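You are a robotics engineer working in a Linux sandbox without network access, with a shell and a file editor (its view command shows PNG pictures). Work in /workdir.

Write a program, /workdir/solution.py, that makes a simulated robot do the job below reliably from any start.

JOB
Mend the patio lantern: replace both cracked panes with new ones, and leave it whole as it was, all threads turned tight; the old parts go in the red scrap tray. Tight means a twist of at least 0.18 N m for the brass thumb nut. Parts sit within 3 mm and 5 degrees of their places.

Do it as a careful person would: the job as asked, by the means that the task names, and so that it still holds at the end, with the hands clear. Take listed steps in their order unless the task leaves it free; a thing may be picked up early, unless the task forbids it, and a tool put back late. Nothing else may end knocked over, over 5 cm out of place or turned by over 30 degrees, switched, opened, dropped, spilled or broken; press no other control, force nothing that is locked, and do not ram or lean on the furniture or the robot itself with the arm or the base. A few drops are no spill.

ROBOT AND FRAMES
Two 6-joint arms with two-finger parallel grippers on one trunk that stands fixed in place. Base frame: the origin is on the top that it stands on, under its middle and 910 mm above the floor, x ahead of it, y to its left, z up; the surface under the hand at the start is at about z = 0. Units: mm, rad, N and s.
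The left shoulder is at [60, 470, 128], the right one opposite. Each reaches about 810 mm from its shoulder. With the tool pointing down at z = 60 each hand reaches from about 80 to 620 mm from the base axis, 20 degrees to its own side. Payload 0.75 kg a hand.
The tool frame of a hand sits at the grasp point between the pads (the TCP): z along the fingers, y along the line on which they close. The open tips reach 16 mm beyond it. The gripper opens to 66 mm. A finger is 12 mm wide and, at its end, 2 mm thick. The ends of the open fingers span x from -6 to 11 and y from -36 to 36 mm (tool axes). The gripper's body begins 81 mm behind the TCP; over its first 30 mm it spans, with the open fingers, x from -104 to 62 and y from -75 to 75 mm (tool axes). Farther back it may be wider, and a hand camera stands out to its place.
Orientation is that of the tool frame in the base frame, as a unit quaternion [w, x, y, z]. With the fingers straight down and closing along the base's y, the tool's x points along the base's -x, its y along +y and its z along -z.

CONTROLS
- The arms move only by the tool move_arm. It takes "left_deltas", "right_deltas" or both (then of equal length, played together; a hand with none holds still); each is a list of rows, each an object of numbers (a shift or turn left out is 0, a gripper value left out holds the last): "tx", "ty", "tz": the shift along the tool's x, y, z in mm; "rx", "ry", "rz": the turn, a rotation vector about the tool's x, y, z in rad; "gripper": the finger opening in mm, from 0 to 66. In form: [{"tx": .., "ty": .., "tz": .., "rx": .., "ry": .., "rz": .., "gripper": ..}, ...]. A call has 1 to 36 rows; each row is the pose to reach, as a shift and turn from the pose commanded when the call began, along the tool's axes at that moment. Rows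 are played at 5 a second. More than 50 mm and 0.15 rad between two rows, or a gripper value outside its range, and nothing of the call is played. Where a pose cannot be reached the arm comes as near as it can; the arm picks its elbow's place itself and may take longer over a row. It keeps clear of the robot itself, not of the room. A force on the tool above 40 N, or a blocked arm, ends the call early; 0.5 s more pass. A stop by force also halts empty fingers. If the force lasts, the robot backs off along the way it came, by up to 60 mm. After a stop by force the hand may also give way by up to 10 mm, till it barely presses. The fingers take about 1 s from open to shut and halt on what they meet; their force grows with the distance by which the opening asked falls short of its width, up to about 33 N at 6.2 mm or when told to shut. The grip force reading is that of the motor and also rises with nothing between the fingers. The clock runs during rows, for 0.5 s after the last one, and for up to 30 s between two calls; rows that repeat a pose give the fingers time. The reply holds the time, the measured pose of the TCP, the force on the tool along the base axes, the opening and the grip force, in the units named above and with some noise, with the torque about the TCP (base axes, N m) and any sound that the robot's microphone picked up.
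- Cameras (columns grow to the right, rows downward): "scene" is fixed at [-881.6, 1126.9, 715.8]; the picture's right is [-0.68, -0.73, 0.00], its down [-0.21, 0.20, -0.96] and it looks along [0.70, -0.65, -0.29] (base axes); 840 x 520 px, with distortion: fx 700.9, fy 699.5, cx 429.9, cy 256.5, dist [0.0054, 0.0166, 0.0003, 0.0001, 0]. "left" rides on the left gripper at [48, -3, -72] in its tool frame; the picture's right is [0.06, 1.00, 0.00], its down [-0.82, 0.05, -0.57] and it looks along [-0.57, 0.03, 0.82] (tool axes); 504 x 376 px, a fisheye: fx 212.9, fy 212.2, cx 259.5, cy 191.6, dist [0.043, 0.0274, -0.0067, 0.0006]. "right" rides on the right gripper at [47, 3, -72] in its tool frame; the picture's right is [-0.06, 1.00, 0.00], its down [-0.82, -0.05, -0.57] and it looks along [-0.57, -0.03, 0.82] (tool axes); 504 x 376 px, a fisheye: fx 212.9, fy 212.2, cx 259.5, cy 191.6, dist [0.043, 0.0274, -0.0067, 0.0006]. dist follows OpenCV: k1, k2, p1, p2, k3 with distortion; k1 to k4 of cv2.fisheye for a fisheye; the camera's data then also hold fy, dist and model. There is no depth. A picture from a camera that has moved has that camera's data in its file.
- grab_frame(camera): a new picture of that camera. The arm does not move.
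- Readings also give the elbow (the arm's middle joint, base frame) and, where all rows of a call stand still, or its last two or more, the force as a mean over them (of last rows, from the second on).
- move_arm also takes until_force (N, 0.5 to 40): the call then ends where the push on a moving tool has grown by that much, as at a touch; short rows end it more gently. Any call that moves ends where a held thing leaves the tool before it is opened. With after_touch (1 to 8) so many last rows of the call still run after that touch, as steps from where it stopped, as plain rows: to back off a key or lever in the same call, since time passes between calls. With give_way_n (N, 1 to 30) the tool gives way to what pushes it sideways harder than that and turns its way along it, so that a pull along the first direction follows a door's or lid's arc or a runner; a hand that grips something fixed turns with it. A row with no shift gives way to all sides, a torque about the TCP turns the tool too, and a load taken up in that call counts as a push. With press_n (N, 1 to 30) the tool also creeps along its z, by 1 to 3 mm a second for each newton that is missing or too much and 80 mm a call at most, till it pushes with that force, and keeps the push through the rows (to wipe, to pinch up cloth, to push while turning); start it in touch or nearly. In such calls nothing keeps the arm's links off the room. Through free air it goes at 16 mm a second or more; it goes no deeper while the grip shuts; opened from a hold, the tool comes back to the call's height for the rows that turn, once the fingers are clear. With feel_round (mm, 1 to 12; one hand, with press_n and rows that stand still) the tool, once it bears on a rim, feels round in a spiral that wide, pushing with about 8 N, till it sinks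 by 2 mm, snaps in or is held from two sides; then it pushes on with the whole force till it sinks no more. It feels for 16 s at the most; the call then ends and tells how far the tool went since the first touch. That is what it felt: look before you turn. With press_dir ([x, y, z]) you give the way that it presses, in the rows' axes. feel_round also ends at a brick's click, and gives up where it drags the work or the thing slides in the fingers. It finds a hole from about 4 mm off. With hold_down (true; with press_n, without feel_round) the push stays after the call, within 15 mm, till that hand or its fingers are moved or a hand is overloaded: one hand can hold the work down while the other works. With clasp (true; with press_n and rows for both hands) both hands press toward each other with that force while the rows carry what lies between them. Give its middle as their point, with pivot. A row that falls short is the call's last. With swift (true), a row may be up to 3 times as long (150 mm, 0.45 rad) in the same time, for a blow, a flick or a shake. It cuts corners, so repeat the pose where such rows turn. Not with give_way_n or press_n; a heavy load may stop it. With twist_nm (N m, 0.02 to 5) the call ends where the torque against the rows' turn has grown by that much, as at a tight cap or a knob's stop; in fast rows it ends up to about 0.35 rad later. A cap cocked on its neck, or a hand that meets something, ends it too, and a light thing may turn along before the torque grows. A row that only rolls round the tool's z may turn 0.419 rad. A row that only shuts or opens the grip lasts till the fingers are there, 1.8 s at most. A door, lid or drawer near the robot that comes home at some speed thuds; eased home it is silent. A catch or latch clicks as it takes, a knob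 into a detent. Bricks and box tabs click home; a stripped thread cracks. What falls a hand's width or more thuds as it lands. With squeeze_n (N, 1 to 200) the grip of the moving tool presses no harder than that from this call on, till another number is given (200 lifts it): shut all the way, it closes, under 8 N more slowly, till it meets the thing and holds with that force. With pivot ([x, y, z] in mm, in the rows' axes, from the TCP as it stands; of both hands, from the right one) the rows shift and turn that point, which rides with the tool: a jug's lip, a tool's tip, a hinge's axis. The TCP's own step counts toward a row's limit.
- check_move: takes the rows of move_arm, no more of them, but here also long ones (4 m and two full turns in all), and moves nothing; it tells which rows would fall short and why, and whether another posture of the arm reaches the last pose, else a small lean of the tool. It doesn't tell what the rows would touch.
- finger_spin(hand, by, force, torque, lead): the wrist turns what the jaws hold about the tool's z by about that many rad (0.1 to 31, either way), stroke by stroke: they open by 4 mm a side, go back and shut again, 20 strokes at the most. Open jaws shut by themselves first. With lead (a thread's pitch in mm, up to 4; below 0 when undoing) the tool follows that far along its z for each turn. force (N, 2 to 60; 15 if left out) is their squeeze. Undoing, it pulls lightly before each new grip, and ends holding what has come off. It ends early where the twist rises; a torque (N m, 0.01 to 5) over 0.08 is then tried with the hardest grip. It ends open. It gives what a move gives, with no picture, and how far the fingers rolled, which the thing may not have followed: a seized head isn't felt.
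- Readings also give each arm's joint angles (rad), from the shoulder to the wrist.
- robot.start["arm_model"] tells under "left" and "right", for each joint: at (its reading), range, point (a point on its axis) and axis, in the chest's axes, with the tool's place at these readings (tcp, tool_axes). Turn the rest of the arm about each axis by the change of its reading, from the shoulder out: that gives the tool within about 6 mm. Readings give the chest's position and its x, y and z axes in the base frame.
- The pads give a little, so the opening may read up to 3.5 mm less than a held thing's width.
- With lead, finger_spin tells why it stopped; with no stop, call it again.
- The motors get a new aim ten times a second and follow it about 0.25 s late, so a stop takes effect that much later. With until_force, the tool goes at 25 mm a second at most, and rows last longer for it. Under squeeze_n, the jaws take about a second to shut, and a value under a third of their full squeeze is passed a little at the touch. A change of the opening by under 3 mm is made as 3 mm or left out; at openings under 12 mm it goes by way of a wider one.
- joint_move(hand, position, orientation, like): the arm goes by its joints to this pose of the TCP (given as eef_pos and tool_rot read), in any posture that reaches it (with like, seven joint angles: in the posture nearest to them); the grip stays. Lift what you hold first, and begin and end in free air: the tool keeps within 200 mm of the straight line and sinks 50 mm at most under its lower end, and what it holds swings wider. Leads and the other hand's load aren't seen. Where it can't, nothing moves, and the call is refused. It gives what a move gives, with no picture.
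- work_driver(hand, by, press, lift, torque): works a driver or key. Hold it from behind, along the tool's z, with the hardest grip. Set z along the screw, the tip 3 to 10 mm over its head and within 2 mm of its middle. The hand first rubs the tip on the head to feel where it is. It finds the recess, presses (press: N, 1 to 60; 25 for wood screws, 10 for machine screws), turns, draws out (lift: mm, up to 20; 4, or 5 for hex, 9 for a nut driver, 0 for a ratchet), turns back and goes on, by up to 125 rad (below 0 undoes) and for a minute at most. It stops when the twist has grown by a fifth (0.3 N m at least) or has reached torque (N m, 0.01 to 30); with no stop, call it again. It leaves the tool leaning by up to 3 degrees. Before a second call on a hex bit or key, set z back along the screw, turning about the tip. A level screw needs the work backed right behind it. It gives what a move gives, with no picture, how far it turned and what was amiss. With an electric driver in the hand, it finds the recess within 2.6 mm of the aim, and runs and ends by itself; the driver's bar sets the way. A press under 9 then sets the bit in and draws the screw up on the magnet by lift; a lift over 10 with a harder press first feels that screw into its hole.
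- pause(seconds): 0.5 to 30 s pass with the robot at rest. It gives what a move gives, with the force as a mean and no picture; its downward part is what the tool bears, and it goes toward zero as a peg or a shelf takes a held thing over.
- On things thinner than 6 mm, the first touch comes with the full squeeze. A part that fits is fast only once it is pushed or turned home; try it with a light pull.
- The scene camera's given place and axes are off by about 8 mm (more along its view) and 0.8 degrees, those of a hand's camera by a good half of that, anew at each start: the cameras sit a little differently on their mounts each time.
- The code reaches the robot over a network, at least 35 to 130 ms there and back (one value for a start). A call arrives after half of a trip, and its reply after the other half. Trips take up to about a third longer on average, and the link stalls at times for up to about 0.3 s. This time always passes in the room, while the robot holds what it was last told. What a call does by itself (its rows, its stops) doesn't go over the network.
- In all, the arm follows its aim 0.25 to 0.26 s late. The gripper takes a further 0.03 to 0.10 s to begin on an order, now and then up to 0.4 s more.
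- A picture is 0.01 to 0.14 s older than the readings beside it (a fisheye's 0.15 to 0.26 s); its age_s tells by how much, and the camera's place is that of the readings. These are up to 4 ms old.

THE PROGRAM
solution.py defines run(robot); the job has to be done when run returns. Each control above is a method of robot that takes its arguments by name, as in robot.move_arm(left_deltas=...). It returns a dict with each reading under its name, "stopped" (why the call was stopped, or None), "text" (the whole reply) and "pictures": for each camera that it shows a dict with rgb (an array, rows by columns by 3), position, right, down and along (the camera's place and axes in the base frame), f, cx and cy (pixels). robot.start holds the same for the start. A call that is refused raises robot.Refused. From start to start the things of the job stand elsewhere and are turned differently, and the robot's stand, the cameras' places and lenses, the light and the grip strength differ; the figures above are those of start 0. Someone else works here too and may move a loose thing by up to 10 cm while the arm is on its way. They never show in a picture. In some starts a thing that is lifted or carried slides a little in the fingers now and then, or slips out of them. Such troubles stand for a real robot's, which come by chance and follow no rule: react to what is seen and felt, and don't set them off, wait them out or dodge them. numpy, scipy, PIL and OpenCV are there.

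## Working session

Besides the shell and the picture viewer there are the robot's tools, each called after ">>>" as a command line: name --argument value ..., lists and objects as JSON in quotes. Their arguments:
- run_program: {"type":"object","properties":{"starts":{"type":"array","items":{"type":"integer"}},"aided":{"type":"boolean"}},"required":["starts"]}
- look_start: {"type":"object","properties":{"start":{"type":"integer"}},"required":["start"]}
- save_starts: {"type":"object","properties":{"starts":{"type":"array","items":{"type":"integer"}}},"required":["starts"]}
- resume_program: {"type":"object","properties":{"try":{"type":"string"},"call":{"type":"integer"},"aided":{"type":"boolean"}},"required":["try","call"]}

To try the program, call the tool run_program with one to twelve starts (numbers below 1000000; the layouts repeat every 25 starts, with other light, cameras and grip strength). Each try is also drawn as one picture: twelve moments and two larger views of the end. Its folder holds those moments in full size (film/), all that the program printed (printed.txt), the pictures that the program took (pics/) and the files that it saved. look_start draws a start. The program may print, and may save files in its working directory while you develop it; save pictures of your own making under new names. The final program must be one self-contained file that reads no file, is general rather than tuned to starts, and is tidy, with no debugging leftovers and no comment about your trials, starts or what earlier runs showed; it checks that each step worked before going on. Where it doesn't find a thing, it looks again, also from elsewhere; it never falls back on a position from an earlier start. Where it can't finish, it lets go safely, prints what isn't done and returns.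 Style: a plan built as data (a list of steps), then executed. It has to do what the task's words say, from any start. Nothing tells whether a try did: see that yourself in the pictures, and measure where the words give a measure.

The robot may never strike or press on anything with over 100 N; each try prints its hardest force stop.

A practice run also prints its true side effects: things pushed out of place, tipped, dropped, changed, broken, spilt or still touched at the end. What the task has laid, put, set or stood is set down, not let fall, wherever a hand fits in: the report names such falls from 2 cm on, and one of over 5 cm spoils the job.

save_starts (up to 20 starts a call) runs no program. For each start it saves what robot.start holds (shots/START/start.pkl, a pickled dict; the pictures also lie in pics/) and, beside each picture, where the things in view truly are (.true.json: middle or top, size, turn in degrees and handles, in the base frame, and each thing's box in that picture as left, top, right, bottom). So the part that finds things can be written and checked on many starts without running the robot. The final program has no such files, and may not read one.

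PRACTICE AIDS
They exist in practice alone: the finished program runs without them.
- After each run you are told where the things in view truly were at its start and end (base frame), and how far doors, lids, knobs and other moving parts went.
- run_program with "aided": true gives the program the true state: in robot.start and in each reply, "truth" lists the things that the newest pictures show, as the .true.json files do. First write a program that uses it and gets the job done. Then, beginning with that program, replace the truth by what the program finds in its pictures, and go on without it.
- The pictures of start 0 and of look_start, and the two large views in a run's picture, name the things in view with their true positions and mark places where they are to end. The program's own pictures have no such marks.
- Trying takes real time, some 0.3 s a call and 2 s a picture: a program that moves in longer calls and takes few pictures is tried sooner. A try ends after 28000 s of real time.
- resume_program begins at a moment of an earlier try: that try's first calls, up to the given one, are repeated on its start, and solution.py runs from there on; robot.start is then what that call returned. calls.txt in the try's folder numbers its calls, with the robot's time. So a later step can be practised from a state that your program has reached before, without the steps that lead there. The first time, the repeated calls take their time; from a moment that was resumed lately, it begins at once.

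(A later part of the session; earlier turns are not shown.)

```bash
cd /workdir && cat src/a_geometry.py src/b_vision.py src/c_models.py
```

```text
"""Mend the patio lantern: open it, swap the two cracked panes, close it and tighten its nuts."""
from collections import namedtuple
from itertools import chain, islice, product

import cv2
import numpy as np
from scipy import ndimage
from scipy.spatial.transform import Rotation

# ---------------------------------------------------------------- geometry

X, Y, Z = np.eye(3)
DEG = np.pi / 180


def unit(v):
    v = np.asarray(v, float)
    return v / np.maximum(np.linalg.norm(v, axis=-1, keepdims=True), 1e-12)


def wrap(angle, period=2 * np.pi):
    return (angle + period / 2) % period - period / 2


def pose(at=(0, 0, 0), turn=(0, 0, 0)):
    """A 4 x 4 pose from a position and a rotation vector or matrix."""
    turn = np.asarray(turn, float)
    T = np.eye(4)
    T[:3, :3] = turn if turn.ndim == 2 else cv2.Rodrigues(turn)[0]
    T[:3, 3] = at
    return T


def shift(x=0.0, y=0.0, z=0.0):
    return pose((x, y, z))


def about(axis, angle):
    return pose(turn=np.asarray(axis) * angle)


def around(point, axis, angle):
    """A turn about an axis through a point."""
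    return pose(point) @ about(axis, angle) @ pose(-np.asarray(point))


def inv(T):
    return pose(-T[:3, :3].T @ T[:3, 3], T[:3, :3].T)


def carry(T, points):
    return np.asarray(points, float) @ T[:3, :3].T + T[:3, 3]


def rotvec(T):
    return Rotation.from_matrix(T[:3, :3]).as_rotvec()


def twist(T):
    return np.r_[T[:3, 3], rotvec(T)]


def untwist(v):
    return pose(v[:3], v[3:])


def yaw_of(T):
    return np.arctan2(T[1, 0] - T[0, 1], T[0, 0] + T[1, 1])


def tilt_of(T):
    return np.arccos(np.clip(T[2, 2], -1, 1))


def flat(x, y, z, yaw):
    return pose((x, y, z), Z * yaw)


def levelled(T, focus):
    """The upright pose that keeps one point of a body where it is."""
    turn = about(Z, yaw_of(T))
    return pose(carry(T, focus) - carry(turn, focus)) @ turn


def apart(A, B, point=(0, 0, 0)):
    return np.linalg.norm(carry(A, point) - carry(B, point))


DOWN = about(Y, np.pi)

# -------------------------------------------------------------- kinematics

SIDE = {"left": -1, "right": 1}
UPPER_ARM, ELBOW_OFFSET, FOREARM, HAND = 305.9, 0.196, 300.0, 200.0


def shoulder(side):
    return np.array([60.0, -470.0 * SIDE[side], 128.0])


def links(side, q):
    """The frames after each joint; the last one is the tool."""
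    frames = [pose(shoulder(side), Z * q[0])]
    frames.append(frames[-1] @ about(Y, q[1]))
    elbow = UPPER_ARM * np.array([np.sin(ELBOW_OFFSET), 0, np.cos(ELBOW_OFFSET)])
    frames.append(frames[-1] @ pose(elbow, Y * q[2]))
    frames.append(frames[-1] @ about(Z, q[3]))
    frames.append(frames[-1] @ pose(Z * FOREARM, Y * q[4]))
    frames.append(frames[-1] @ pose(Z * HAND, Z * q[5]))
    return frames


def forward(side, q):
    return links(side, q)[-1]


def screws(side, q, point):
    """For each joint, how a point of the hand shifts and turns with it."""
    frames = np.array(links(side, q))
    axes = frames[np.arange(6), :3, [2, 1, 1, 2, 1, 2]]
    return np.c_[np.cross(axes, point - frames[:, :3, 3]), axes]


def backward(side, T):
    """Joint angles for a tool pose (elbow up, wrist bent down), or None out of reach."""
    wrist = T[:3, 3] - HAND * T[:3, 2] - shoulder(side)
    span = np.linalg.norm(wrist)
    bend = (span ** 2 - UPPER_ARM ** 2 - FOREARM ** 2) / (2 * UPPER_ARM * FOREARM)
    if abs(bend) >= 1:
        return None
    bend = np.arccos(bend)
    waist = np.arctan2(wrist[1], wrist[0])
    upper = (np.arctan2(np.hypot(*wrist[:2]), wrist[2])
             - np.arctan2(FOREARM * np.sin(bend), UPPER_ARM + FOREARM * np.cos(bend)))
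    R = (about(Z, waist) @ about(Y, upper + bend))[:3, :3].T @ T[:3, :3]
    return np.array([waist, upper - ELBOW_OFFSET, bend + ELBOW_OFFSET, np.arctan2(R[1, 2], R[0, 2]),
                     np.arccos(np.clip(R[2, 2], -1, 1)), np.arctan2(R[2, 1], -R[2, 0])])


def read_joints(side, reply):
    q = np.delete(np.array(reply[side + "_joint angles"], float), 2)
    return q * [SIDE[side], 1, 1, SIDE[side], 1, SIDE[side]]


def read_pose(side, reply):
    w, x, y, z = reply[side + "_tool_rot"]
    return pose(reply[side + "_eef_pos"], Rotation.from_quat([x, y, z, w]).as_matrix())


# ------------------------------------------------------------------ pictures

class View:
    """One picture with its lens model, white-balanced on the table top."""

    def __init__(self, picture):
        rgb = picture["rgb"].astype(np.float32)
        total = rgb.sum(axis=2)
        grey = (np.ptp(rgb, axis=2) < 0.12 * total) & (total > np.percentile(total, 60))
        white = np.median(rgb[grey], axis=0) if grey.sum() > 500 else np.full(3, 180.0)
        self.rgb = rgb / white.astype(np.float32)
        self.size = np.array(rgb.shape[1::-1])
        self.focal = np.array([picture["f"], picture.get("fy", picture["f"])])
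        self.centre = np.array([picture["cx"], picture["cy"]])
        self.dist = np.array(picture["dist"], float)
        self.fisheye = picture["model"] == "fisheye"
        axes = np.c_[picture["right"], picture["down"], picture["along"]]
        self.pose = pose(picture["position"], Rotation.from_matrix(axes).as_matrix())

    def _radius(self, angle):
        k = self.dist
        if self.fisheye:
            s = angle ** 2
            return angle * (1 + s * (k[0] + s * (k[1] + s * (k[2] + s * k[3]))))
        t = np.tan(np.minimum(angle, 1.2))
        return t * (1 + t ** 2 * (k[0] + t ** 2 * k[1]))

    def project(self, points):
        across = np.maximum(np.hypot(points[..., 0], points[..., 1]), 1e-9)
        scale = self._radius(np.arctan2(across, points[..., 2])) / across
        return self.centre + self.focal * points[..., :2] * scale[..., None]

    def rays(self, pixels):
        offset = (np.asarray(pixels, float) - self.centre) / self.focal
        angles = np.linspace(0, 1.6 if self.fisheye else 1.2, 1500)
        angle = np.interp(np.linalg.norm(offset, axis=-1), self._radius(angles), angles)[..., None]
        return np.concatenate([unit(offset) * np.sin(angle), np.cos(angle)], axis=-1)

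    def inside(self, pixels, margin=2):
        ok = np.all((pixels >= margin) & (pixels <= self.size - 1 - margin), axis=-1)
        if self.fisheye:
            ok &= np.linalg.norm(pixels - self.centre, axis=-1) < 250 - margin
        return ok

    def colours(self, pixels):
        where = [pixels[..., 1], pixels[..., 0]]
        return np.stack([ndimage.map_coordinates(self.rgb[..., c], where, order=1, mode="nearest")
                         for c in range(3)], axis=-1)


def ramp(value, low, high):
    return np.clip((value - low) / (high - low), 0, 1)


def likeness(material, rgb):
    """How much a white-balanced colour looks like a material, from 0 to 1."""
    total = rgb.sum(axis=-1) + 0.08
    r, g, b = np.moveaxis(rgb, -1, 0) / total
    if material == "blue":
        return ramp(b - r, 0.04, 0.26)
    if material == "glass":
        return ramp(b - r, 0.01, 0.09)
    if material == "brass":
        return ramp(np.minimum(r, 1.2 * g) - b, 0.08, 0.30)
    if material == "nut":
        yellow = np.minimum(rgb[..., 0], 1.2 * rgb[..., 1])
        return ramp(1 - rgb[..., 2] / (yellow + 0.02), 0.3, 0.75) * ramp(yellow, 0.1, 0.25)
    if material == "copper":
        return ramp(r - b, 0.08, 0.30) * ramp(g - b, -0.02, 0.04)
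    if material == "wood":
        return ramp(r - b, 0.10, 0.26) * ramp(g - b, 0.03, 0.09)
    if material == "wax":
        return ramp(r - b, -0.12, 0.02)
    if material == "hole":
        return -0.6 * np.log(rgb[..., 1] + 0.05)
    if material == "red":
        return ramp(r - g, 0.15, 0.45) * ramp(g - b, 0.10, 0.05)
    return ramp(total, 1.2, 0.7) * ramp(np.ptp(rgb, axis=-1), 0.20, 0.10)


# -------------------------------------------------------------- solid models

class Box:
    def __init__(self, material, low, high, bevel=0.0, traced=True):
        self.material, self.bevel, self.traced = material, bevel, traced
        self.low, self.high = np.array(low, float), np.array(high, float)

    def hit(self, eye, rays):
        rays = np.where(np.abs(rays) < 1e-9, 1e-9, rays)
        a, b = (self.low - eye) / rays, (self.high - eye) / rays
        near, far = np.minimum(a, b).max(axis=-1), np.maximum(a, b).min(axis=-1)
        return np.where((near < far) & (near > 0), near, np.inf)

    def outline(self, eye, step):
        """Points on the silhouette, their tangents and a direction that leads outward."""
        ends = (self.low + self.bevel, self.high - self.bevel)
        for along in range(3):
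            i, j = (along + 1) % 3, (along + 2) % 3
            for si in (0, 1):
                for sj in (0, 1):
                    corner, out = np.zeros(3), np.zeros(3)
                    corner[i], corner[j] = ends[si][i], ends[sj][j]
                    out[i], out[j] = 2 * si - 1, 2 * sj - 1
                    facing = (eye - corner) * out
                    if facing[i] * facing[j] > 0:
                        continue
                    first, last = ends[0][along], ends[1][along]
                    count = int((last - first) / step)
                    points = np.tile(corner, (count, 1))
                    points[:, along] = first + (np.arange(count) + 0.5) * (last - first) / max(count, 1)
                    yield points, np.eye(3)[along], out, self.bevel


class Drum:
    def __init__(self, material, at, radius, bottom, top, traced=True):
        self.material, self.radius, self.traced = material, radius, traced
        self.centre, self.bottom, self.top = at * (1.0, 1.0, 0.0), at[2] + bottom, at[2] + top

    def hit(self, eye, rays):
        eye = eye - self.centre
        a = np.maximum((rays[..., :2] ** 2).sum(axis=-1), 1e-12)
        b = rays[..., :2] @ eye[:2]
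        room = b ** 2 - a * (eye[:2] @ eye[:2] - self.radius ** 2)
        root = np.sqrt(np.maximum(room, 0))
        rise = np.where(np.abs(rays[..., 2]) < 1e-9, 1e-9, rays[..., 2])
        c, d = (self.bottom - eye[2]) / rise, (self.top - eye[2]) / rise
        near = np.maximum((-b - root) / a, np.minimum(c, d))
        far = np.minimum((-b + root) / a, np.maximum(c, d))
        return np.where((room > 0) & (near < far) & (near > 0), near, np.inf)

    def outline(self, eye, step):
        angles = np.linspace(0, 2 * np.pi, max(int(2 * np.pi * self.radius / step), 12), endpoint=False)
        out = np.c_[np.cos(angles), np.sin(angles), np.zeros(len(angles))]
        rim = self.centre + self.radius * out
        for height, up in ((self.top, 1), (self.bottom, -1)):
            keep = np.sum((eye - rim) * out, axis=1) * (eye[2] - height) * up < 0
            yield rim[keep] + Z * height, np.cross(Z, out[keep]), out[keep] + Z * up, 0.0
        if np.hypot(*(eye - self.centre)[:2]) > 1.5 * self.radius:
            heights = np.arange(self.bottom + step / 2, self.top, step)
            for sign in (-1, 1):
                yield self.centre + np.outer(heights, Z), Z, sign * np.cross(Z, eye - self.centre), self.radius


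def cast(bodies, rays):
    """Distance to, and material of, the first solid along camera rays; bodies are (pose in camera, solids)."""
    depth = np.full(rays.shape[:-1], np.inf)
    material = np.full(rays.shape[:-1], "", dtype="U6")
    for T, solids in bodies:
        eye, local = inv(T)[:3, 3], rays @ T[:3, :3]
        for solid in solids:
            distance = solid.hit(eye, local)
            nearer = distance < depth
            depth[nearer], material[nearer] = distance[nearer], solid.material
    return depth, material


class Edges:
    """Points of a model's edges, with the pixels where they are expected or were found."""

    def __init__(self, view, T, points, tangents, outward, materials):
        self.view, self.points, self.materials = view, points, np.asarray(materials)
        self.pixels = view.project(carry(T, points))
        across = unit(view.project(carry(T, points + 0.2 * tangents)) - self.pixels)[:, ::-1] * [1, -1]
        away = view.project(carry(T, points + 0.2 * outward)) - self.pixels
        self.normals = across * np.sign(np.sum(across * away, axis=1))[:, None]
        self.keep(view.inside(self.pixels, 4) & (carry(T, points)[:, 2] > 0))

    def keep(self, chosen):
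        for name in ("points", "materials", "pixels", "normals"):
            setattr(self, name, getattr(self, name)[chosen])
        return self

    def measure(self, reach):
        """Find each edge in the picture within reach pixels; keeps those that were found."""
        steps = np.arange(-reach - 3, reach + 3.1, 0.5)
        where = self.pixels[:, None] + steps[:, None] * self.normals[:, None]
        profile = self.view.colours(where)
        like = np.zeros(profile.shape[:2])
        for material in set(self.materials):
            mine = self.materials == material
            like[mine] = likeness(material, profile[mine])
        bright = ~np.isin(self.materials, ("black", "hole"))
        blocked = ~self.view.inside(where) | ((likeness("black", profile) > 0.5) & bright[:, None])
        drop = like[:, 3:-9] - like[:, 9:-3]
        drop[blocked[:, :-12] | blocked[:, 12:] | blocked[:, 9:-3] | blocked[:, 3:-9]] = 0
        best = np.argmax(drop * np.exp(-0.5 * (steps[6:-6] / (reach + 1)) ** 2), axis=1)
        rows = np.arange(len(best))
        offset = steps[6:-6][best] if len(best) else np.zeros(0)
        for _ in range(2):
            near = offset[:, None] + np.arange(-2, 2.1, 0.5)
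            strip = self.view.colours(self.pixels[:, None] + near[..., None] * self.normals[:, None])
            contrast = strip[:, 0] - strip[:, -1]
            share = np.sum((strip - strip[:, -1:]) * contrast[:, None], axis=2)
            share /= np.sum(contrast ** 2, axis=1)[:, None] + 1e-6
            offset = offset + np.clip(0.5 * (share.sum(axis=1) - 0.5) - 2, -1.5, 1.5)
        self.wanted = self.materials[~blocked[:, len(steps) // 2 - 6:len(steps) // 2 + 7].any(axis=1)]
        self.pixels = self.pixels + offset[:, None] * self.normals
        return self.keep(drop[rows, best] > 0.35)

    def misfit(self, T):
        return np.sum((self.view.project(carry(T, self.points)) - self.pixels) * self.normals, axis=1)


def outline(view, T, solids, others=(), spacing=3.0):
    """The visible edges of a body where it stands out against another material."""
    eye = inv(T)[:3, 3]
    points, tangents, outward, materials = [], [], [], []
    for solid in (s for s in solids if s.traced):
        middle = (solid.low + solid.high) / 2 if isinstance(solid, Box) else solid.centre + Z * solid.top
        step = spacing * np.linalg.norm(middle - eye) / view.focal[0]
        for p, tangent, out, radius in solid.outline(eye, step):
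            tangent = np.broadcast_to(tangent, p.shape)
            normal = unit(np.cross(tangent, p - eye))
            normal *= np.sign(np.sum(normal * out, axis=-1))[:, None]
            points.append(p + radius * normal)
            tangents.append(tangent)
            outward.append(normal)
            materials += [solid.material] * len(p)
    edges = Edges(view, T, *(np.concatenate(a) for a in (points, tangents, outward)), materials)
    probes = edges.pixels[:, None] + np.array([-1.2, 1.5, 3.0])[:, None] * edges.normals[:, None]
    depth, found = cast([(T, solids), *others], view.rays(probes))
    distance = np.linalg.norm(carry(T, edges.points), axis=1)
    return edges.keep((found[:, 0] == edges.materials) & np.all(found[:, 1:] != edges.materials[:, None], axis=1)
                      & (depth.min(axis=1) > distance - 12) & (depth[:, 1] > distance - 5))


def robust_solve(misfit, x, spread, scale, noise, rounds=4):
    """Gauss-Newton with Cauchy weights; x is held near zero with the given spread."""
    for _ in range(rounds):
        error = misfit(x)
        steps = 1e-3 * spread
        J = np.stack([(misfit(x + h * e) - error) / h for h, e in zip(steps, np.eye(len(x)))], axis=1)
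        weight = 1 / (1 + (error / scale) ** 2) / noise ** 2
        information = J.T @ (weight[:, None] * J) + np.diag(spread ** -2.0)
        x = x - np.linalg.solve(information, J.T @ (weight * error) + x / spread ** 2)
    return x, information


Fit = namedtuple("Fit", "pose covariance quality count")


def fit(view, T, solids, spread, focus, others=(), reaches=(12, 6, 3, 2)):
    """Refine a body's pose in the camera frame by its edges; spread is the doubt about T at the focus."""
    def place(x):
        return T @ pose(focus) @ untwist(x) @ pose(-np.asarray(focus))

    x, spread = np.zeros(6), np.array(spread, float)
    for reach in reaches:
        edges = outline(view, place(x), solids, others).measure(reach)
        if len(edges.points) < 12:
            return Fit(T, np.diag(spread ** 2), 0.0, 0)
        x, information = robust_solve(lambda x: edges.misfit(place(x)), x, spread,
                                      max(reach / 5, 0.4), max(reach / 2, 1.0), 3)
    good = edges.materials[np.abs(edges.misfit(place(x))) < 1.0]
    kinds, wanted = np.unique(edges.wanted, return_counts=True)
    shares = [min(np.sum(good == kind) / count, 1) for kind, count in zip(kinds, wanted)]
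    quality = np.average(shares, weights=np.sqrt(wanted)) if len(kinds) and np.all(np.abs(x) < 4 * spread) else 0.0
    return Fit(place(x), np.linalg.inv(information), quality, len(good))


def search(view, seeds, solids, period, window):
    """Likely poses of an upright body near some seed poses, best first, by the contrast along its outline."""
    maps = {kind: cv2.GaussianBlur(likeness(kind, view.rgb), (0, 0), 1.5)
            for kind in {solid.material for solid in solids if solid.traced} - {"hole"}}
    dark = cv2.dilate((likeness("black", view.rgb) > 0.5).astype(np.uint8), np.ones((5, 5), np.uint8))
    moves = np.array([(x, y, 0) for x, y in product(np.linspace(-window, window, 15), repeat=2)])
    scored = []
    for seed, yaw in product(seeds, np.arange(0, period, 12 * DEG)):
        T = seed @ about(Z, yaw)
        edges = outline(view, inv(view.pose) @ T, solids, spacing=5)
        pixels = view.project(carry(inv(view.pose), carry(T, edges.points) + moves[:, None]))
        probes = pixels + np.array([-3.5, 3.5])[:, None, None, None] * edges.normals
        column, row = np.moveaxis(np.clip(np.rint(probes), 0, view.size - 1).astype(int), -1, 0)
        seen = view.inside(probes).all(axis=0) & ~dark[row, column].any(axis=0)
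        contrast = np.zeros(seen.shape)
        for kind, like in maps.items():
            inner, outer = like[row, column]
            contrast += (inner - outer) * seen * (edges.materials == kind)
        score = contrast.sum(axis=1) / (seen.sum(axis=1) + 12)
        scored.append((score.max(), pose(moves[score.argmax()]) @ T))
    return [T for score, T in sorted(scored, key=lambda entry: -entry[0]) if score > 0.15]


def blobs(view, material, height):
    """Where patches of a material lie, if they are at this height: position and width in mm."""
    mask = cv2.morphologyEx((likeness(material, view.rgb) > 0.5).astype(np.uint8), cv2.MORPH_OPEN, np.ones((3, 3)))
    _, _, stats, centres = cv2.connectedComponentsWithStats(mask)
    for area, centre in sorted(zip(stats[1:, 4], centres[1:]), key=lambda entry: -entry[0]):
        ray = view.pose[:3, :3] @ view.rays(centre)
        if ray[2] < -0.25:
            distance = (height - view.pose[2, 3]) / ray[2]
            yield view.pose[:3, 3] + distance * ray, np.sqrt(area) * distance / view.focal[0]

# -------------------------------------------------------------------- models

STUD, STUD_TIP, POST_TOP = 52.5, 170.0, 143.0
PANE_HALF, PANE_HEIGHT, PANE_FLOOR = 46.5, 113.0, 28.0
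SLOT_FLOOR, TRAY_FLOOR = 8.0, 4.0
WHEEL, NUT_RIMS = 11.5, ((6.5, 0), (12.6, 6), (12.6, 17))
CORNERS = np.array([(1, 1), (-1, 1), (-1, -1), (1, -1)])

# Where each part belongs in the lantern; a pane's frame is at the middle of its lower edge, with x along it.
SEATS = {"frame": shift(z=143), "roof": shift(z=153),
         "first nut": shift(STUD, STUD, 157), "second nut": shift(-STUD, -STUD, 157)}
WINDOWS = [about(Z, k * np.pi / 2) @ shift(0, -50, PANE_FLOOR) for k in range(4)]
SLOTS = [shift(0, y, SLOT_FLOOR) for y in (-25, 25)]


def body_solids(at):
    solids = [Box("blue", at + (-70, -70, 0), at + (70, 70, 28), 2), Drum("wax", at, 21.05, 28, 73)]
    for x, y in CORNERS:
        post = at + (50 * x, 50 * y, 0)
        solids += [Box("blue", post + (-7, -7, 28), post + (7, 7, POST_TOP), traced=False),
                   Drum("brass", at + (STUD * x, STUD * y, 0), 2.92, POST_TOP, 168.7 if x == y else 149)]
    return solids


def frame_solids(at):
    bars = [((-64, -64), (64, -42)), ((-64, 42), (64, 64)), ((-64, -42), (-42, 42)), ((42, -42), (64, 42))]
    return [Box("copper", at + (*low, 0), at + (*high, 10)) for low, high in bars]


def roof_solids(at):
    return [Box("blue", at + (-74, -74, 0), at + (74, 74, 4)), Drum("blue", at, 17, 4, 57, traced=False)]


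def nut_solids(at):
    return [Drum("brass", at, 12.55, 16.7, 16.8), Drum("brass", at, 12.5, 6, 16.7, traced=False),
            Drum("brass", at, 6.5, 0, 6, traced=False),
            Drum("hole", at, 3.2, 16.8, 16.9), Drum("hole", at, 3.2, -0.1, 0, traced=False)]


def nut_lie(tilt):
    """A nut that touches a level surface at this tilt, with the middle of its wheel over the origin."""
    depth = max(radius * abs(np.sin(tilt)) + (WHEEL - z) * np.cos(tilt) for radius, z in NUT_RIMS)
    return shift(z=depth) @ about(Y, tilt) @ shift(z=-WHEEL)


def pane_solids(at):
    return [Box("glass", at + (-PANE_HALF, -1.5, 0), at + (PANE_HALF, 1.5, PANE_HEIGHT))]


def tray_solids(at):
    return [Box("red", at + (-120, -85, 0), at + (120, 85, 30))]


def block_solids(at):
    return [Box("wood", at + (-60, -55, 0), at + (60, 55, 34))]


# colour and height are those of the patch that gives a thing away; period is the turn that leaves it the same.
Kind = namedtuple("Kind", "solids colour height width period hull")
NUT = Kind(nut_solids, "nut", 11, 21, 0, [(12.6, 12.6, 6, 17), (6.5, 6.5, 0, 6)])
KINDS = {"lantern": Kind(body_solids, "blue", 110, 150, np.pi, [(70, 70, 0, 28), (57, 57, 28, 170)]),
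         "frame": Kind(frame_solids, "copper", 8, 100, np.pi / 2, [(64, 64, 0, 10)]),
         "roof": Kind(roof_solids, "blue", 10, 148, np.pi / 2,
                      [(74, 74, 0, 4), (39, 16, 4, 20), (30, 30, 4, 20), (16, 39, 4, 20), (17, 17, 20, 72)]),
         "first nut": NUT, "second nut": NUT,
         "pane": Kind(pane_solids, "glass", 2, 100, np.pi, [(PANE_HALF, 1.5, 0, PANE_HEIGHT)]),
         "tray": Kind(tray_solids, "red", 18, 200, np.pi, [(120, 85, 0, 30)]),
         "block": Kind(block_solids, "wood", 25, 115, np.pi, [(60, 55, 0, 34), (47, 31, 34, 121)])}

# A loose nut stands upright or upside down, rests on collar and wheel, or lies on its rim.
NUT_LIES = [nut_lie(0), nut_lie(np.pi)] + [about(Z, yaw * DEG) @ nut_lie(tilt * DEG)
                                           for tilt, yaw in product((45, 90), range(0, 360, 10))]

# Grasps are poses of the tool in a part's frame; width is what the fingers read on it; weight is in N;
# rise is how far it is lifted off the table, and room how far it is kept from other things on its way.
Part = namedtuple("Part", "grasps opening width weight rise room")
QUARTERS = [about(Z, k * np.pi / 2) for k in range(4)]
NUT_PART = Part([flat(0, 0, 18.5, k * np.pi / 4) @ DOWN for k in range(8)], 38, 23.5, 0.6, 24, 15)
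PANE_GRASP = shift(11.5, 0, 99) @ about(X, np.pi)
PARTS = {"roof": Part([turn @ flat(0, 0, 43, np.pi / 4) @ DOWN for turn in QUARTERS], 60, 32.0, 3.0, 48, 25),
         "frame": Part([turn @ flat(53, 0, 15.5, way * np.pi / 2) @ DOWN for turn in QUARTERS for way in (1, -1)],
                       40, 21.0, 2.0, 48, 25),
         "first nut": NUT_PART, "second nut": NUT_PART,
         "pane": Part([PANE_GRASP], 24, 1.8, 0.7, 40, 25)}

MOUNT = {"left": pose((47.5, -2.97, -71.55), (-0.4908, -0.4614, 1.4590)),
         "right": pose((47.4, 2.97, -71.40), (-0.4687, -0.4980, 1.5733))}
FINGER_LINES = [((8.68, 2.85, 12.29), (16.47, 19.69, -26.26), (1, 1, 0.3), 14),
                ((6.51, 0.02, 14.45), (0.0, -0.06, 14.21), (0, -1, 1), 5),
                ((-2.64, 0.29, 10.99), (-19.16, 4.92, -34.98), (-1, -1, 0), 16)]


def finger_edges(view, T, opening):
    parts = []
    for first, last, out, count in FINGER_LINES:
        for mirror in np.array([[1, -1, 1], [1, 1, 1]]):
            points = (np.linspace(first, last, count) + Y * opening / 2) * mirror
            parts.append((points, np.tile(unit(points[-1] - points[0]), (count, 1)),
                          np.tile(unit(out) * mirror, (count, 1))))
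    points, tangents, outward = (np.concatenate(a) for a in zip(*parts))
    return Edges(view, T, points, tangents, outward, ["black"] * len(points))


def fit_mount(side, views):
    """The camera's pose in the tool frame, from pictures of the fingers at several openings."""
    def tool_in_camera(x):
        return inv(MOUNT[side] @ untwist(x))

    x = np.zeros(6)
    for reach in (30, 20, 12, 6, 3, 2):
        found = [finger_edges(view, tool_in_camera(x), view.opening).measure(reach) for view in views]
        x, _ = robust_solve(lambda x: np.concatenate([edges.misfit(tool_in_camera(x)) for edges in found]), x,
                            np.array([5, 5, 5, 0.006, 0.006, 0.006]), max(reach / 5, 0.3), max(reach / 5, 0.6))
    return inv(tool_in_camera(x))
```

```bash
cd /workdir && cat src/d_arm.py src/e_world.py
```

```text
# --------------------------------------------------------------- arm control

STIFFNESS = np.array([130.0, 400.0, 250.0, 65.0, 90.0, 8.0])
JOINT_LOW = np.array([-1.50, -1.2, 0.42, -2.0, 0.30, -2.90])
JOINT_HIGH = np.array([1.315, 1.15, 2.70, 2.0, 2.16, 2.90])
WAIST_END = 1.342
ROW_KEYS = ("tx", "ty", "tz", "rx", "ry", "rz")


class Trouble(Exception):
    """A step did not work out."""


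class Slip(Trouble):
    """A held thing has left the fingers; it was last at this pose."""

    def __init__(self, name, T):
        super().__init__(f"the {name} has slipped out of the fingers")
        self.name, self.pose = name, T


def droop(q):
    """How far the soft joints sag under gravity, and the dead band that friction gives them."""
    upper, fore = np.sin(q[1] + ELBOW_OFFSET), np.sin(q[1] + q[2])
    sag = np.array([0, 0.0175 * upper + 0.014 * fore, 0.0066 * fore, 0, 0, 0])
    return sag, np.array([0.0021, 0.0084 * upper + 0.0156 * fore, 0.0087, 0.0032, 0.0047, 0.0024])


class Arm:
    """One arm. Poses are true ones: the readings corrected by the calibrated joint offsets."""

    def __init__(self, robot, side):
        self.robot, self.side, self.reply = robot, side, robot.start
        self.offsets, self.mount, self.bias = np.zeros(6), MOUNT[side], np.zeros(6)
        self.load = self.view = None
        self.guess_command()

    def call(self, control, **arguments):
        self.reply = getattr(self.robot, control)(**arguments)
        if self.load and self.opening < max(PARTS[self.load.name].width - 6, 0.7):
            load, self.load = self.load, None
            self.guess_command()
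            raise Slip(load.name, self.tool @ load.pose)
        return self.reply

    def reading(self, name):
        return np.array(self.reply[f"{self.side}_{name}"], float)

    @property
    def joints(self):
        coarse = read_joints(self.side, self.reply)
        fine = backward(self.side, read_pose(self.side, self.reply))
        if fine is None or np.abs(wrap(fine - coarse)).max() > 0.012:
            return coarse
        return coarse + wrap(fine - coarse)

    @property
    def tool(self):
        return forward(self.side, self.joints + self.offsets)

    @property
    def opening(self):
        return float(self.reading("opening"))

    @property
    def bearing(self):
        """The upward force on the tool, taken from shoulder and elbow so that their friction shows little."""
        levers = screws(self.side, self.joints, links(self.side, self.joints)[4][:3, 3])[1:3, :3]
        return levers[:, 2] @ levers @ self.reading("contact_force") / (levers[:, 2] @ levers[:, 2])

    def solve(self, T, margin=0.0):
        """The joint readings at a tool pose, or None where the arm can't take it."""
        q = backward(self.side, T)
        if q is None:
            return None
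        q = q - self.offsets
        mirrored = q * [SIDE[self.side], 1, 1, 1, 1, 1]
        room = margin * np.array([1, 2, 5, 2, 1, 2])
        return q if np.all((mirrored > JOINT_LOW + room) & (mirrored < JOINT_HIGH - room)) else None

    def need(self, T):
        q = self.solve(T)
        if q is None:
            raise Trouble(f"the {self.side} arm can't reach {np.round(T[:3, 3])}")
        return q

    def raised(self, T, rise):
        """A pose above T, leaning toward the shoulder about its lowest point as far as the reach needs."""
        foot = carry(T, Z * (self.load.hang if self.load else 0.0))
        axis = unit(np.cross(Z, shoulder(self.side) - foot))
        poses = (shift(z=rise) @ around(foot, axis, lean) @ T for lean in np.arange(0, 0.9, 0.03))
        return next((P for P in poses if self.reaches(P)), None)

    def above(self, T, rise):
        P = self.raised(T, rise)
        if P is None:
            raise Trouble(f"the {self.side} arm can't get above {np.round(T[:3, 3])}")
        return P

    def reaches(self, T):
        q = self.solve(T)
        return q is not None and q[2] > JOINT_LOW[2] + 0.08

    def guess_command(self):
        """Rows count from the commanded pose; after a stop it is only known roughly."""
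        self.command = forward(self.side, self.joints - droop(self.joints)[0] - self.bias)
        self.aim, self.anchored = self.tool, False

    def anchor(self):
        """Command the present pose in absolute terms, so that the commanded pose is known again."""
        self.bias = np.zeros(6)
        T = forward(self.side, self.joints - droop(self.joints)[0])
        x, y, z, w = map(float, Rotation.from_matrix(T[:3, :3]).as_quat())
        self.call("joint_move", hand=self.side, position=T[:3, 3].tolist(), orientation=[w, x, y, z],
                  like=self.reading("joint angles").tolist())
        self.command, self.anchored = T, True

    def play(self, commands, gripper=None, **options):
        """Send joint-space commands as rows."""
        poses, last = [], self.command
        for q in commands:
            T = forward(self.side, [SIDE[self.side] * min(SIDE[self.side] * q[0], WAIST_END), *q[1:]])
            step = twist(inv(last) @ T)
            count = int(max(np.linalg.norm(step[:3]) / 48, np.linalg.norm(step[3:]) / 0.145)) + 1
            poses += [last @ untwist(step * (i + 1) / count) for i in range(count)]
            last = T
        while poses:
            rows = []
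            for T in poses[:36]:
                step = twist(inv(self.command) @ T)
                if rows and np.linalg.norm(step[3:]) > 2.8:
                    break
                rows.append(dict(zip(ROW_KEYS, map(float, step))))
                if gripper is not None:
                    rows[-1]["gripper"] = float(gripper)
            reply = self.call("move_arm", **{self.side + "_deltas": rows}, **options)
            self.command, poses = poses[len(rows) - 1], poses[len(rows):]
            if reply["stopped"] or "out of reach" in reply["text"]:
                self.guess_command()
                raise Trouble(f"the {self.side} arm was stopped on its way")

    def follow(self, path, gripper=None, push=(0, 0, 0), lead=1.0, relax=True, start=None, **options):
        """Go through joint readings, leading each joint by its sag, its friction and the wanted push."""
        path = np.array(path)
        moves = np.diff(np.vstack([self.joints if start is None else start, path]), axis=0)
        ways = np.clip(moves * len(path) / (0.15 * np.abs(moves).sum(axis=0) + 0.0015), -1, 1)
        commands, weight = [], PARTS[self.load.name].weight if self.load else 0.0
        for q, way, force in zip(path, ways, np.broadcast_to(push, (len(path), 3))):
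            sag, friction = droop(q)
            levers = screws(self.side, q, forward(self.side, q)[:3, 3])[:, :3] / 1000
            rest = q - sag - self.bias + levers @ (force + Z * weight) / STIFFNESS
            commands.append(rest + lead * friction * way)
        if relax:
            commands += [commands[-1], commands[-1], rest]
        self.aim, self.bias = forward(self.side, path[-1] + self.offsets), 0.6 * self.bias
        self.play(commands, gripper, **options)

    def swing(self, route, gripper=None):
        """A free move through these joint readings, slowing down at each of them."""
        if not self.anchored:
            self.anchor()
        path = []
        for first, last in zip([self.joints, *route], route):
            points = [forward(self.side, q)[:3, 3] for q in np.linspace(first, last, 6)]
            way, turn = np.linalg.norm(np.diff(points, axis=0), axis=1).sum(), np.abs(last - first)
            count = int(max(way / 34, (turn[0] + turn[5]) / 0.13, turn.max() / 0.10)) + 2
            share = np.arange(0 if path else 1, count + 1) / count
            share = 0.5 * share + 0.25 * (1 - np.cos(np.pi * share))
            path.extend(first + share[:, None] * (last - first))
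        self.follow(path, gripper)

    def straight(self, first, last, step):
        turn, way = rotvec(last @ inv(first)), last[:3, 3] - first[:3, 3]
        count = int(max(np.linalg.norm(way), 250 * np.linalg.norm(turn)) / step) + 1
        return [self.need(pose(first[:3, 3] + way * s, (pose(turn=turn * s) @ first)[:3, :3]))
                for s in np.arange(1, count + 1) / count]

    def line(self, T, step=12.0, **options):
        """A straight move of the tool; step is the way in mm per row."""
        self.follow(self.straight(self.tool, T, step), **options)

    def settle(self, T, tolerance=0.8, point=(0, 0, 0), tries=8):
        """Correct in free air until a point of the tool is at its place; returns the miss."""
        goal = self.need(T)
        for attempt in range(tries + 1):
            miss = np.linalg.norm((carry(self.tool, point) - carry(T, point)) * [1, 1, 0.5])
            if attempt == tries or (miss < tolerance and np.linalg.norm(rotvec(inv(T) @ self.tool)) < 0.012):
                return miss
            error = self.joints - goal
            self.bias = self.bias + np.sign(error) * np.maximum(np.abs(error) - 0.002, 0) * (0.5 if attempt else 0.3)
            self.follow([goal])

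    def steering(self, point, moves):
        """The turns of waist and wrist, which stick least, that shift a point of the tool by (x, y, yaw) moves."""
        used = [0, 4, 5]
        gain = screws(self.side, self.joints + self.offsets, carry(self.tool, point))[used][:, [0, 1, 5]]
        return np.asarray(moves) @ np.linalg.inv(gain) @ np.eye(6)[used]

    def jiggle(self, point, moves):
        """Shift a point of the tool about with waist and wrist alone, so that the push stays."""
        base, turns = backward(self.side, self.command), self.steering(point, moves)
        ways = np.clip(np.diff(turns, axis=0, prepend=0 * turns[:1]) / 0.0003, -1, 1)
        self.play([*(base + turns + droop(base)[1] * ways), base + turns[-1]])

    def roll(self, angle, step=0.4, **options):
        """Turn the tool about its own axis."""
        count = int(abs(angle) / step) + 1
        rows = [{"rz": float(angle * min(i + 1, count) / count)} for i in range(count + 1)]
        self.call("move_arm", **{self.side + "_deltas": rows}, **options)
        self.command = self.command @ about(Z, angle)
        if self.reply["stopped"]:
            self.guess_command()
        return not self.reply["stopped"]

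    def grip(self, opening, squeeze=200):
        row = {"gripper": float(opening)}
        self.call("move_arm", **{self.side + "_deltas": [row, row]}, squeeze_n=squeeze)
        return self.opening

    def look(self):
        self.call("pause", seconds=0.5)
        view = View(self.robot.grab_frame(camera=self.side)["pictures"][self.side])
        view.arm, view.joints, view.opening, view.pose = self, self.joints, self.opening, self.tool @ self.mount
        view.load, self.view = self.load, view
        return view

# --------------------------------------------------------------------- world

FINGER_BALLS = np.array([(3, 1, 9, 5), (1, 4, -6, 9), (0, 8, -26, 16), (0, 14, -50, 24)], float)
HAND_BALLS = np.array([(x, y, -96, 15) for x in np.linspace(-89, 47, 5) for y in np.linspace(-60, 60, 5)]
                      + [(50, 0, -80, 24), (0, 0, -150, 50), (0, 0, -200, 45)])
FIXTURES = [(shift(-30, 0, 0), (45, 45, 0, 300)), (shift(10, 480, 0), (125, 115, 0, 90)),
            (shift(10, -480, 0), (125, 115, 0, 90))]
TABLE = (np.eye(4), (2000, 2000, -50, 0))
UNSEEN = (np.eye(4), (2000, 2000, 0, 235))
UNDER_EAVES = (74, 74, 0, 153)
WORK_AREA = np.array([(-20, -830), (600, 830)])
LEDGES = {157.0: "lantern", 34.0: "block", TRAY_FLOOR: "tray"}

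Load = namedtuple("Load", "name pose balls hang")
Sighting = namedtuple("Sighting", "view name stay fit focus")


def as_load(name, T):
    """A thing in the hand, at pose T in the tool frame."""
    points = carry(T, [(x * half_x, y * half_y, z) for half_x, half_y, bottom, top in KINDS[name].hull
                       for x, y, z in product((-1, -0.5, 0, 0.5, 1), (-1, 0, 1), (bottom, (bottom + top) / 2, top))])
    return Load(name, T, np.c_[points, np.full(len(points), 2.0)], points[:, 2].max())


def box_gap(points, T, hull):
    """Signed distance of points from a box (half widths, bottom, top) at pose T."""
    half_x, half_y, bottom, top = hull
    out = np.abs(carry(inv(T), points) - (0, 0, (bottom + top) / 2)) - (half_x, half_y, (top - bottom) / 2)
    return np.linalg.norm(np.maximum(out, 0), axis=-1) + np.minimum(out.max(axis=-1), 0)


def arm_balls(arm, q, opening):
    """Balls (x, y, z, radius) that cover forearm, hand and load."""
    frames = links(arm.side, q + arm.offsets)
    finger = FINGER_BALLS + (0, opening / 2, 0, 0)
    local = np.vstack([finger, finger * (1, -1, 1, 1), HAND_BALLS] + ([arm.load.balls] if arm.load else []))
    forearm = np.linspace(frames[2][:3, 3], frames[4][:3, 3], 5)
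    return np.vstack([np.c_[carry(frames[-1], local[:, :3]), local[:, 3]], np.c_[forearm, np.full(5, 40.0)]])


class World:
    """The two arms and what is known about the things on the table."""

    def __init__(self, robot):
        self.robot = robot
        self.arms = [Arm(robot, side) for side in SIDE]
        self.poses = {}
        self.mounted = dict.fromkeys(SEATS, 0.0)
        self.stocked = {0, 1}
        self.cracked, self.empty, self.fallen = set(), set(), set()
        self.sightings = []
        self.worker = self.home = None
        self.surveyed = False

    def other(self, arm):
        return self.arms[arm is self.arms[0]]

    def seat(self, name):
        """A mounted part's pose in the lantern: a nut that isn't run down stands higher."""
        return shift(z=self.mounted.get(name, 0.0)) @ SEATS[name]

    def placed(self):
        """The poses of all things that aren't in a hand, the mounted parts included."""
        if "lantern" not in self.poses:
            return self.poses
        return {**self.poses, **{part: self.poses["lantern"] @ self.seat(part) for part in self.mounted}}

    def solids(self, name):
        solids = KINDS[name].solids(np.zeros(3))
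        if name == "lantern":
            if "roof" in self.mounted:
                solids = [solids[0], Box("blue", (-60, -60, 28), (60, 60, 153), traced=False)]
            else:
                corners = [carry(W, [(-43, -1.5, 0), (43, 1.5, PANE_HEIGHT)])
                           for k, W in enumerate(WINDOWS) if k not in self.empty]
                solids += [Box("glass", ends.min(axis=0), ends.max(axis=0), traced=False) for ends in corners]
            for part in self.mounted:
                if part != "frame" or "roof" not in self.mounted:
                    solids += KINDS[part].solids(self.seat(part)[:3, 3])
        if name == "block":
            solids += [Box("glass", SLOTS[k][:3, 3] + (-PANE_HALF, -4, 26), SLOTS[k][:3, 3] + (PANE_HALF, 4, 113),
                           traced=False) for k in self.stocked]
        return solids

    def others(self, view, *names):
        """The bodies that may hide a thing in a view."""
        bodies = [(name, inv(view.pose) @ T) for name, T in self.poses.items()]
        if view.load:
            bodies.append((view.load.name, inv(view.arm.mount) @ view.load.pose))
        return [(T, self.solids(name)) for name, T in bodies if name not in names]

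    def obstacles(self, skip=()):
        """Boxes to keep clear of, the table first. Nothing is known of the far side beyond the loose parts."""
        far = max([520.0] + [T[0, 3] for name, T in self.poses.items() if name in PARTS]) + 25
        boxes = [TABLE, *FIXTURES, (shift(far + 200), (200, 900, 0, 280))]
        if not {"lantern", "block", "tray"} <= set(self.poses):
            boxes.append(UNSEEN)
        elif "roof" in self.mounted and "lantern" not in skip:
            boxes.append((self.poses["lantern"], UNDER_EAVES))
        return boxes + [(T, hull) for name, T in self.placed().items() if name not in skip for hull in KINDS[name].hull]

    def tray_rims(self):
        return [(self.poses["tray"] @ shift(*(way * middle)), (*half, 0, 30)) for way in (1, -1)
                for middle, half in ((118.5 * X, (1.5, 85)), (83.5 * Y, (120, 1.5)))]

    def studs(self):
        return [(self.poses["lantern"] @ shift(way * STUD, way * STUD), (3, 3, 0, STUD_TIP)) for way in (1, -1)]

    def level(self, point):
        """The height of the surface on which a nut would rest at this place."""
        return next((top for top, name in LEDGES.items()
                     if np.all(np.abs(carry(inv(self.poses[name]), point)[:2]) < KINDS[name].hull[0][:2])), 0.0)

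    def gaps(self, arm, postures, opening=None, obstacles=None):
        """How much room the arm has in each posture."""
        balls = np.array([arm_balls(arm, q, arm.opening if opening is None else opening) for q in postures])
        centres = balls[..., :3]
        gaps = [box_gap(centres, T, hull) for T, hull in obstacles or self.obstacles()]
        other = self.other(arm)
        theirs = arm_balls(other, other.joints, other.opening)
        gaps.append((np.linalg.norm(centres[:, :, None] - theirs[:, :3], axis=-1) - theirs[:, 3]).min(axis=-1))
        return (np.min(gaps, axis=0) - balls[..., 3]).min(axis=1)

    def handiest(self, arm, options, opening, obstacles, costs=None, room=4.0, inertia=0.1):
        """Of several series of tool poses, the index of the most convenient one that the arm can go through."""
        ranked = []
        for index, poses in enumerate(options):
            postures = [arm.solve(T, 0.008) for T in poses]
            if all(q is not None for q in postures) and np.ptp(postures, axis=0).max() < 2.5:
                way, wrist = np.linalg.norm(postures[0] - arm.joints), np.abs(postures[0][3:] - (0, 1.5, 0)).max()
                waist = max(max(SIDE[arm.side] * q[0] for q in postures) - 1.26, 0)
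                cost = inertia * way + 0.3 * wrist + 20 * waist + (costs[index] if costs else 0)
                ranked.append((cost, index, postures))
        return next((index for _, index, postures in sorted(ranked)
                     if self.gaps(arm, postures, opening, obstacles).min() > room), None)

    def routes(self, arm, T):
        """Ways to a tool pose as series of postures, the low and short ones first."""
        def column(foot, rise):
            poses = (arm.raised(foot, height) for height in np.linspace(0, rise, int(rise / 110) + 2)[1:])
            return [arm.need(P) for P in poses if P is not None]

        last, level = arm.need(T), np.clip(abs(T[2, 3] - arm.tool[2, 3]), 20, 260)
        ends = [(column(arm.tool, rise), column(T, rise)[::-1]) for rise in sorted((level, 45, 100, 170, 230))]
        hubs = [np.array([q[0], -0.15, 1.25, 0.0, 2.04, q[5]]) for q in (arm.joints, last)]
        ways = [[]] + [way for up, over in ends for way in (up, over, up + over)]
        ways.sort(key=lambda way: max(forward(arm.side, q)[2, 3] for q in [arm.joints, *way, last]) // 20)
        return [way + [last] for way in ways + [up + hubs + over for up, over in ends]]

    def travel(self, arm, T, gripper=None):
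        """Take the hand to a pose by the first route that keeps clear of everything."""
        opening, room = max(arm.opening, gripper or 0), PARTS[arm.load.name].room if arm.load else 25
        best = None
        for route in self.routes(arm, T):
            stops = [arm.joints, *route]
            postures = np.vstack([np.linspace(a, b, 14) for a, b in zip(stops, stops[1:])])
            gaps = self.gaps(arm, postures, opening)
            points = np.array([forward(arm.side, q)[:3, 3] for q in postures])
            near_ends = [gaps[end] + 0.25 * np.linalg.norm(points - points[end], axis=1) for end in (0, -1)]
            spare = (gaps - np.minimum(np.min(near_ends, axis=0), room)).min()
            if best is None or spare > best[0] + 3:
                best = spare, route
            if best[0] > -4:
                break
        if best[0] < -20:
            raise Trouble(f"the {arm.side} arm has no free way to {np.round(T[:3, 3])}")
        arm.swing(best[1], gripper)

    def rest(self, arm):
        """Draw an arm back to its own side."""
        if abs(arm.tool[1, 3]) < 400 or arm.tool[2, 3] < 300:
            self.travel(arm, pose(shoulder(arm.side) + (250, 0, 210)) @ DOWN)
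```

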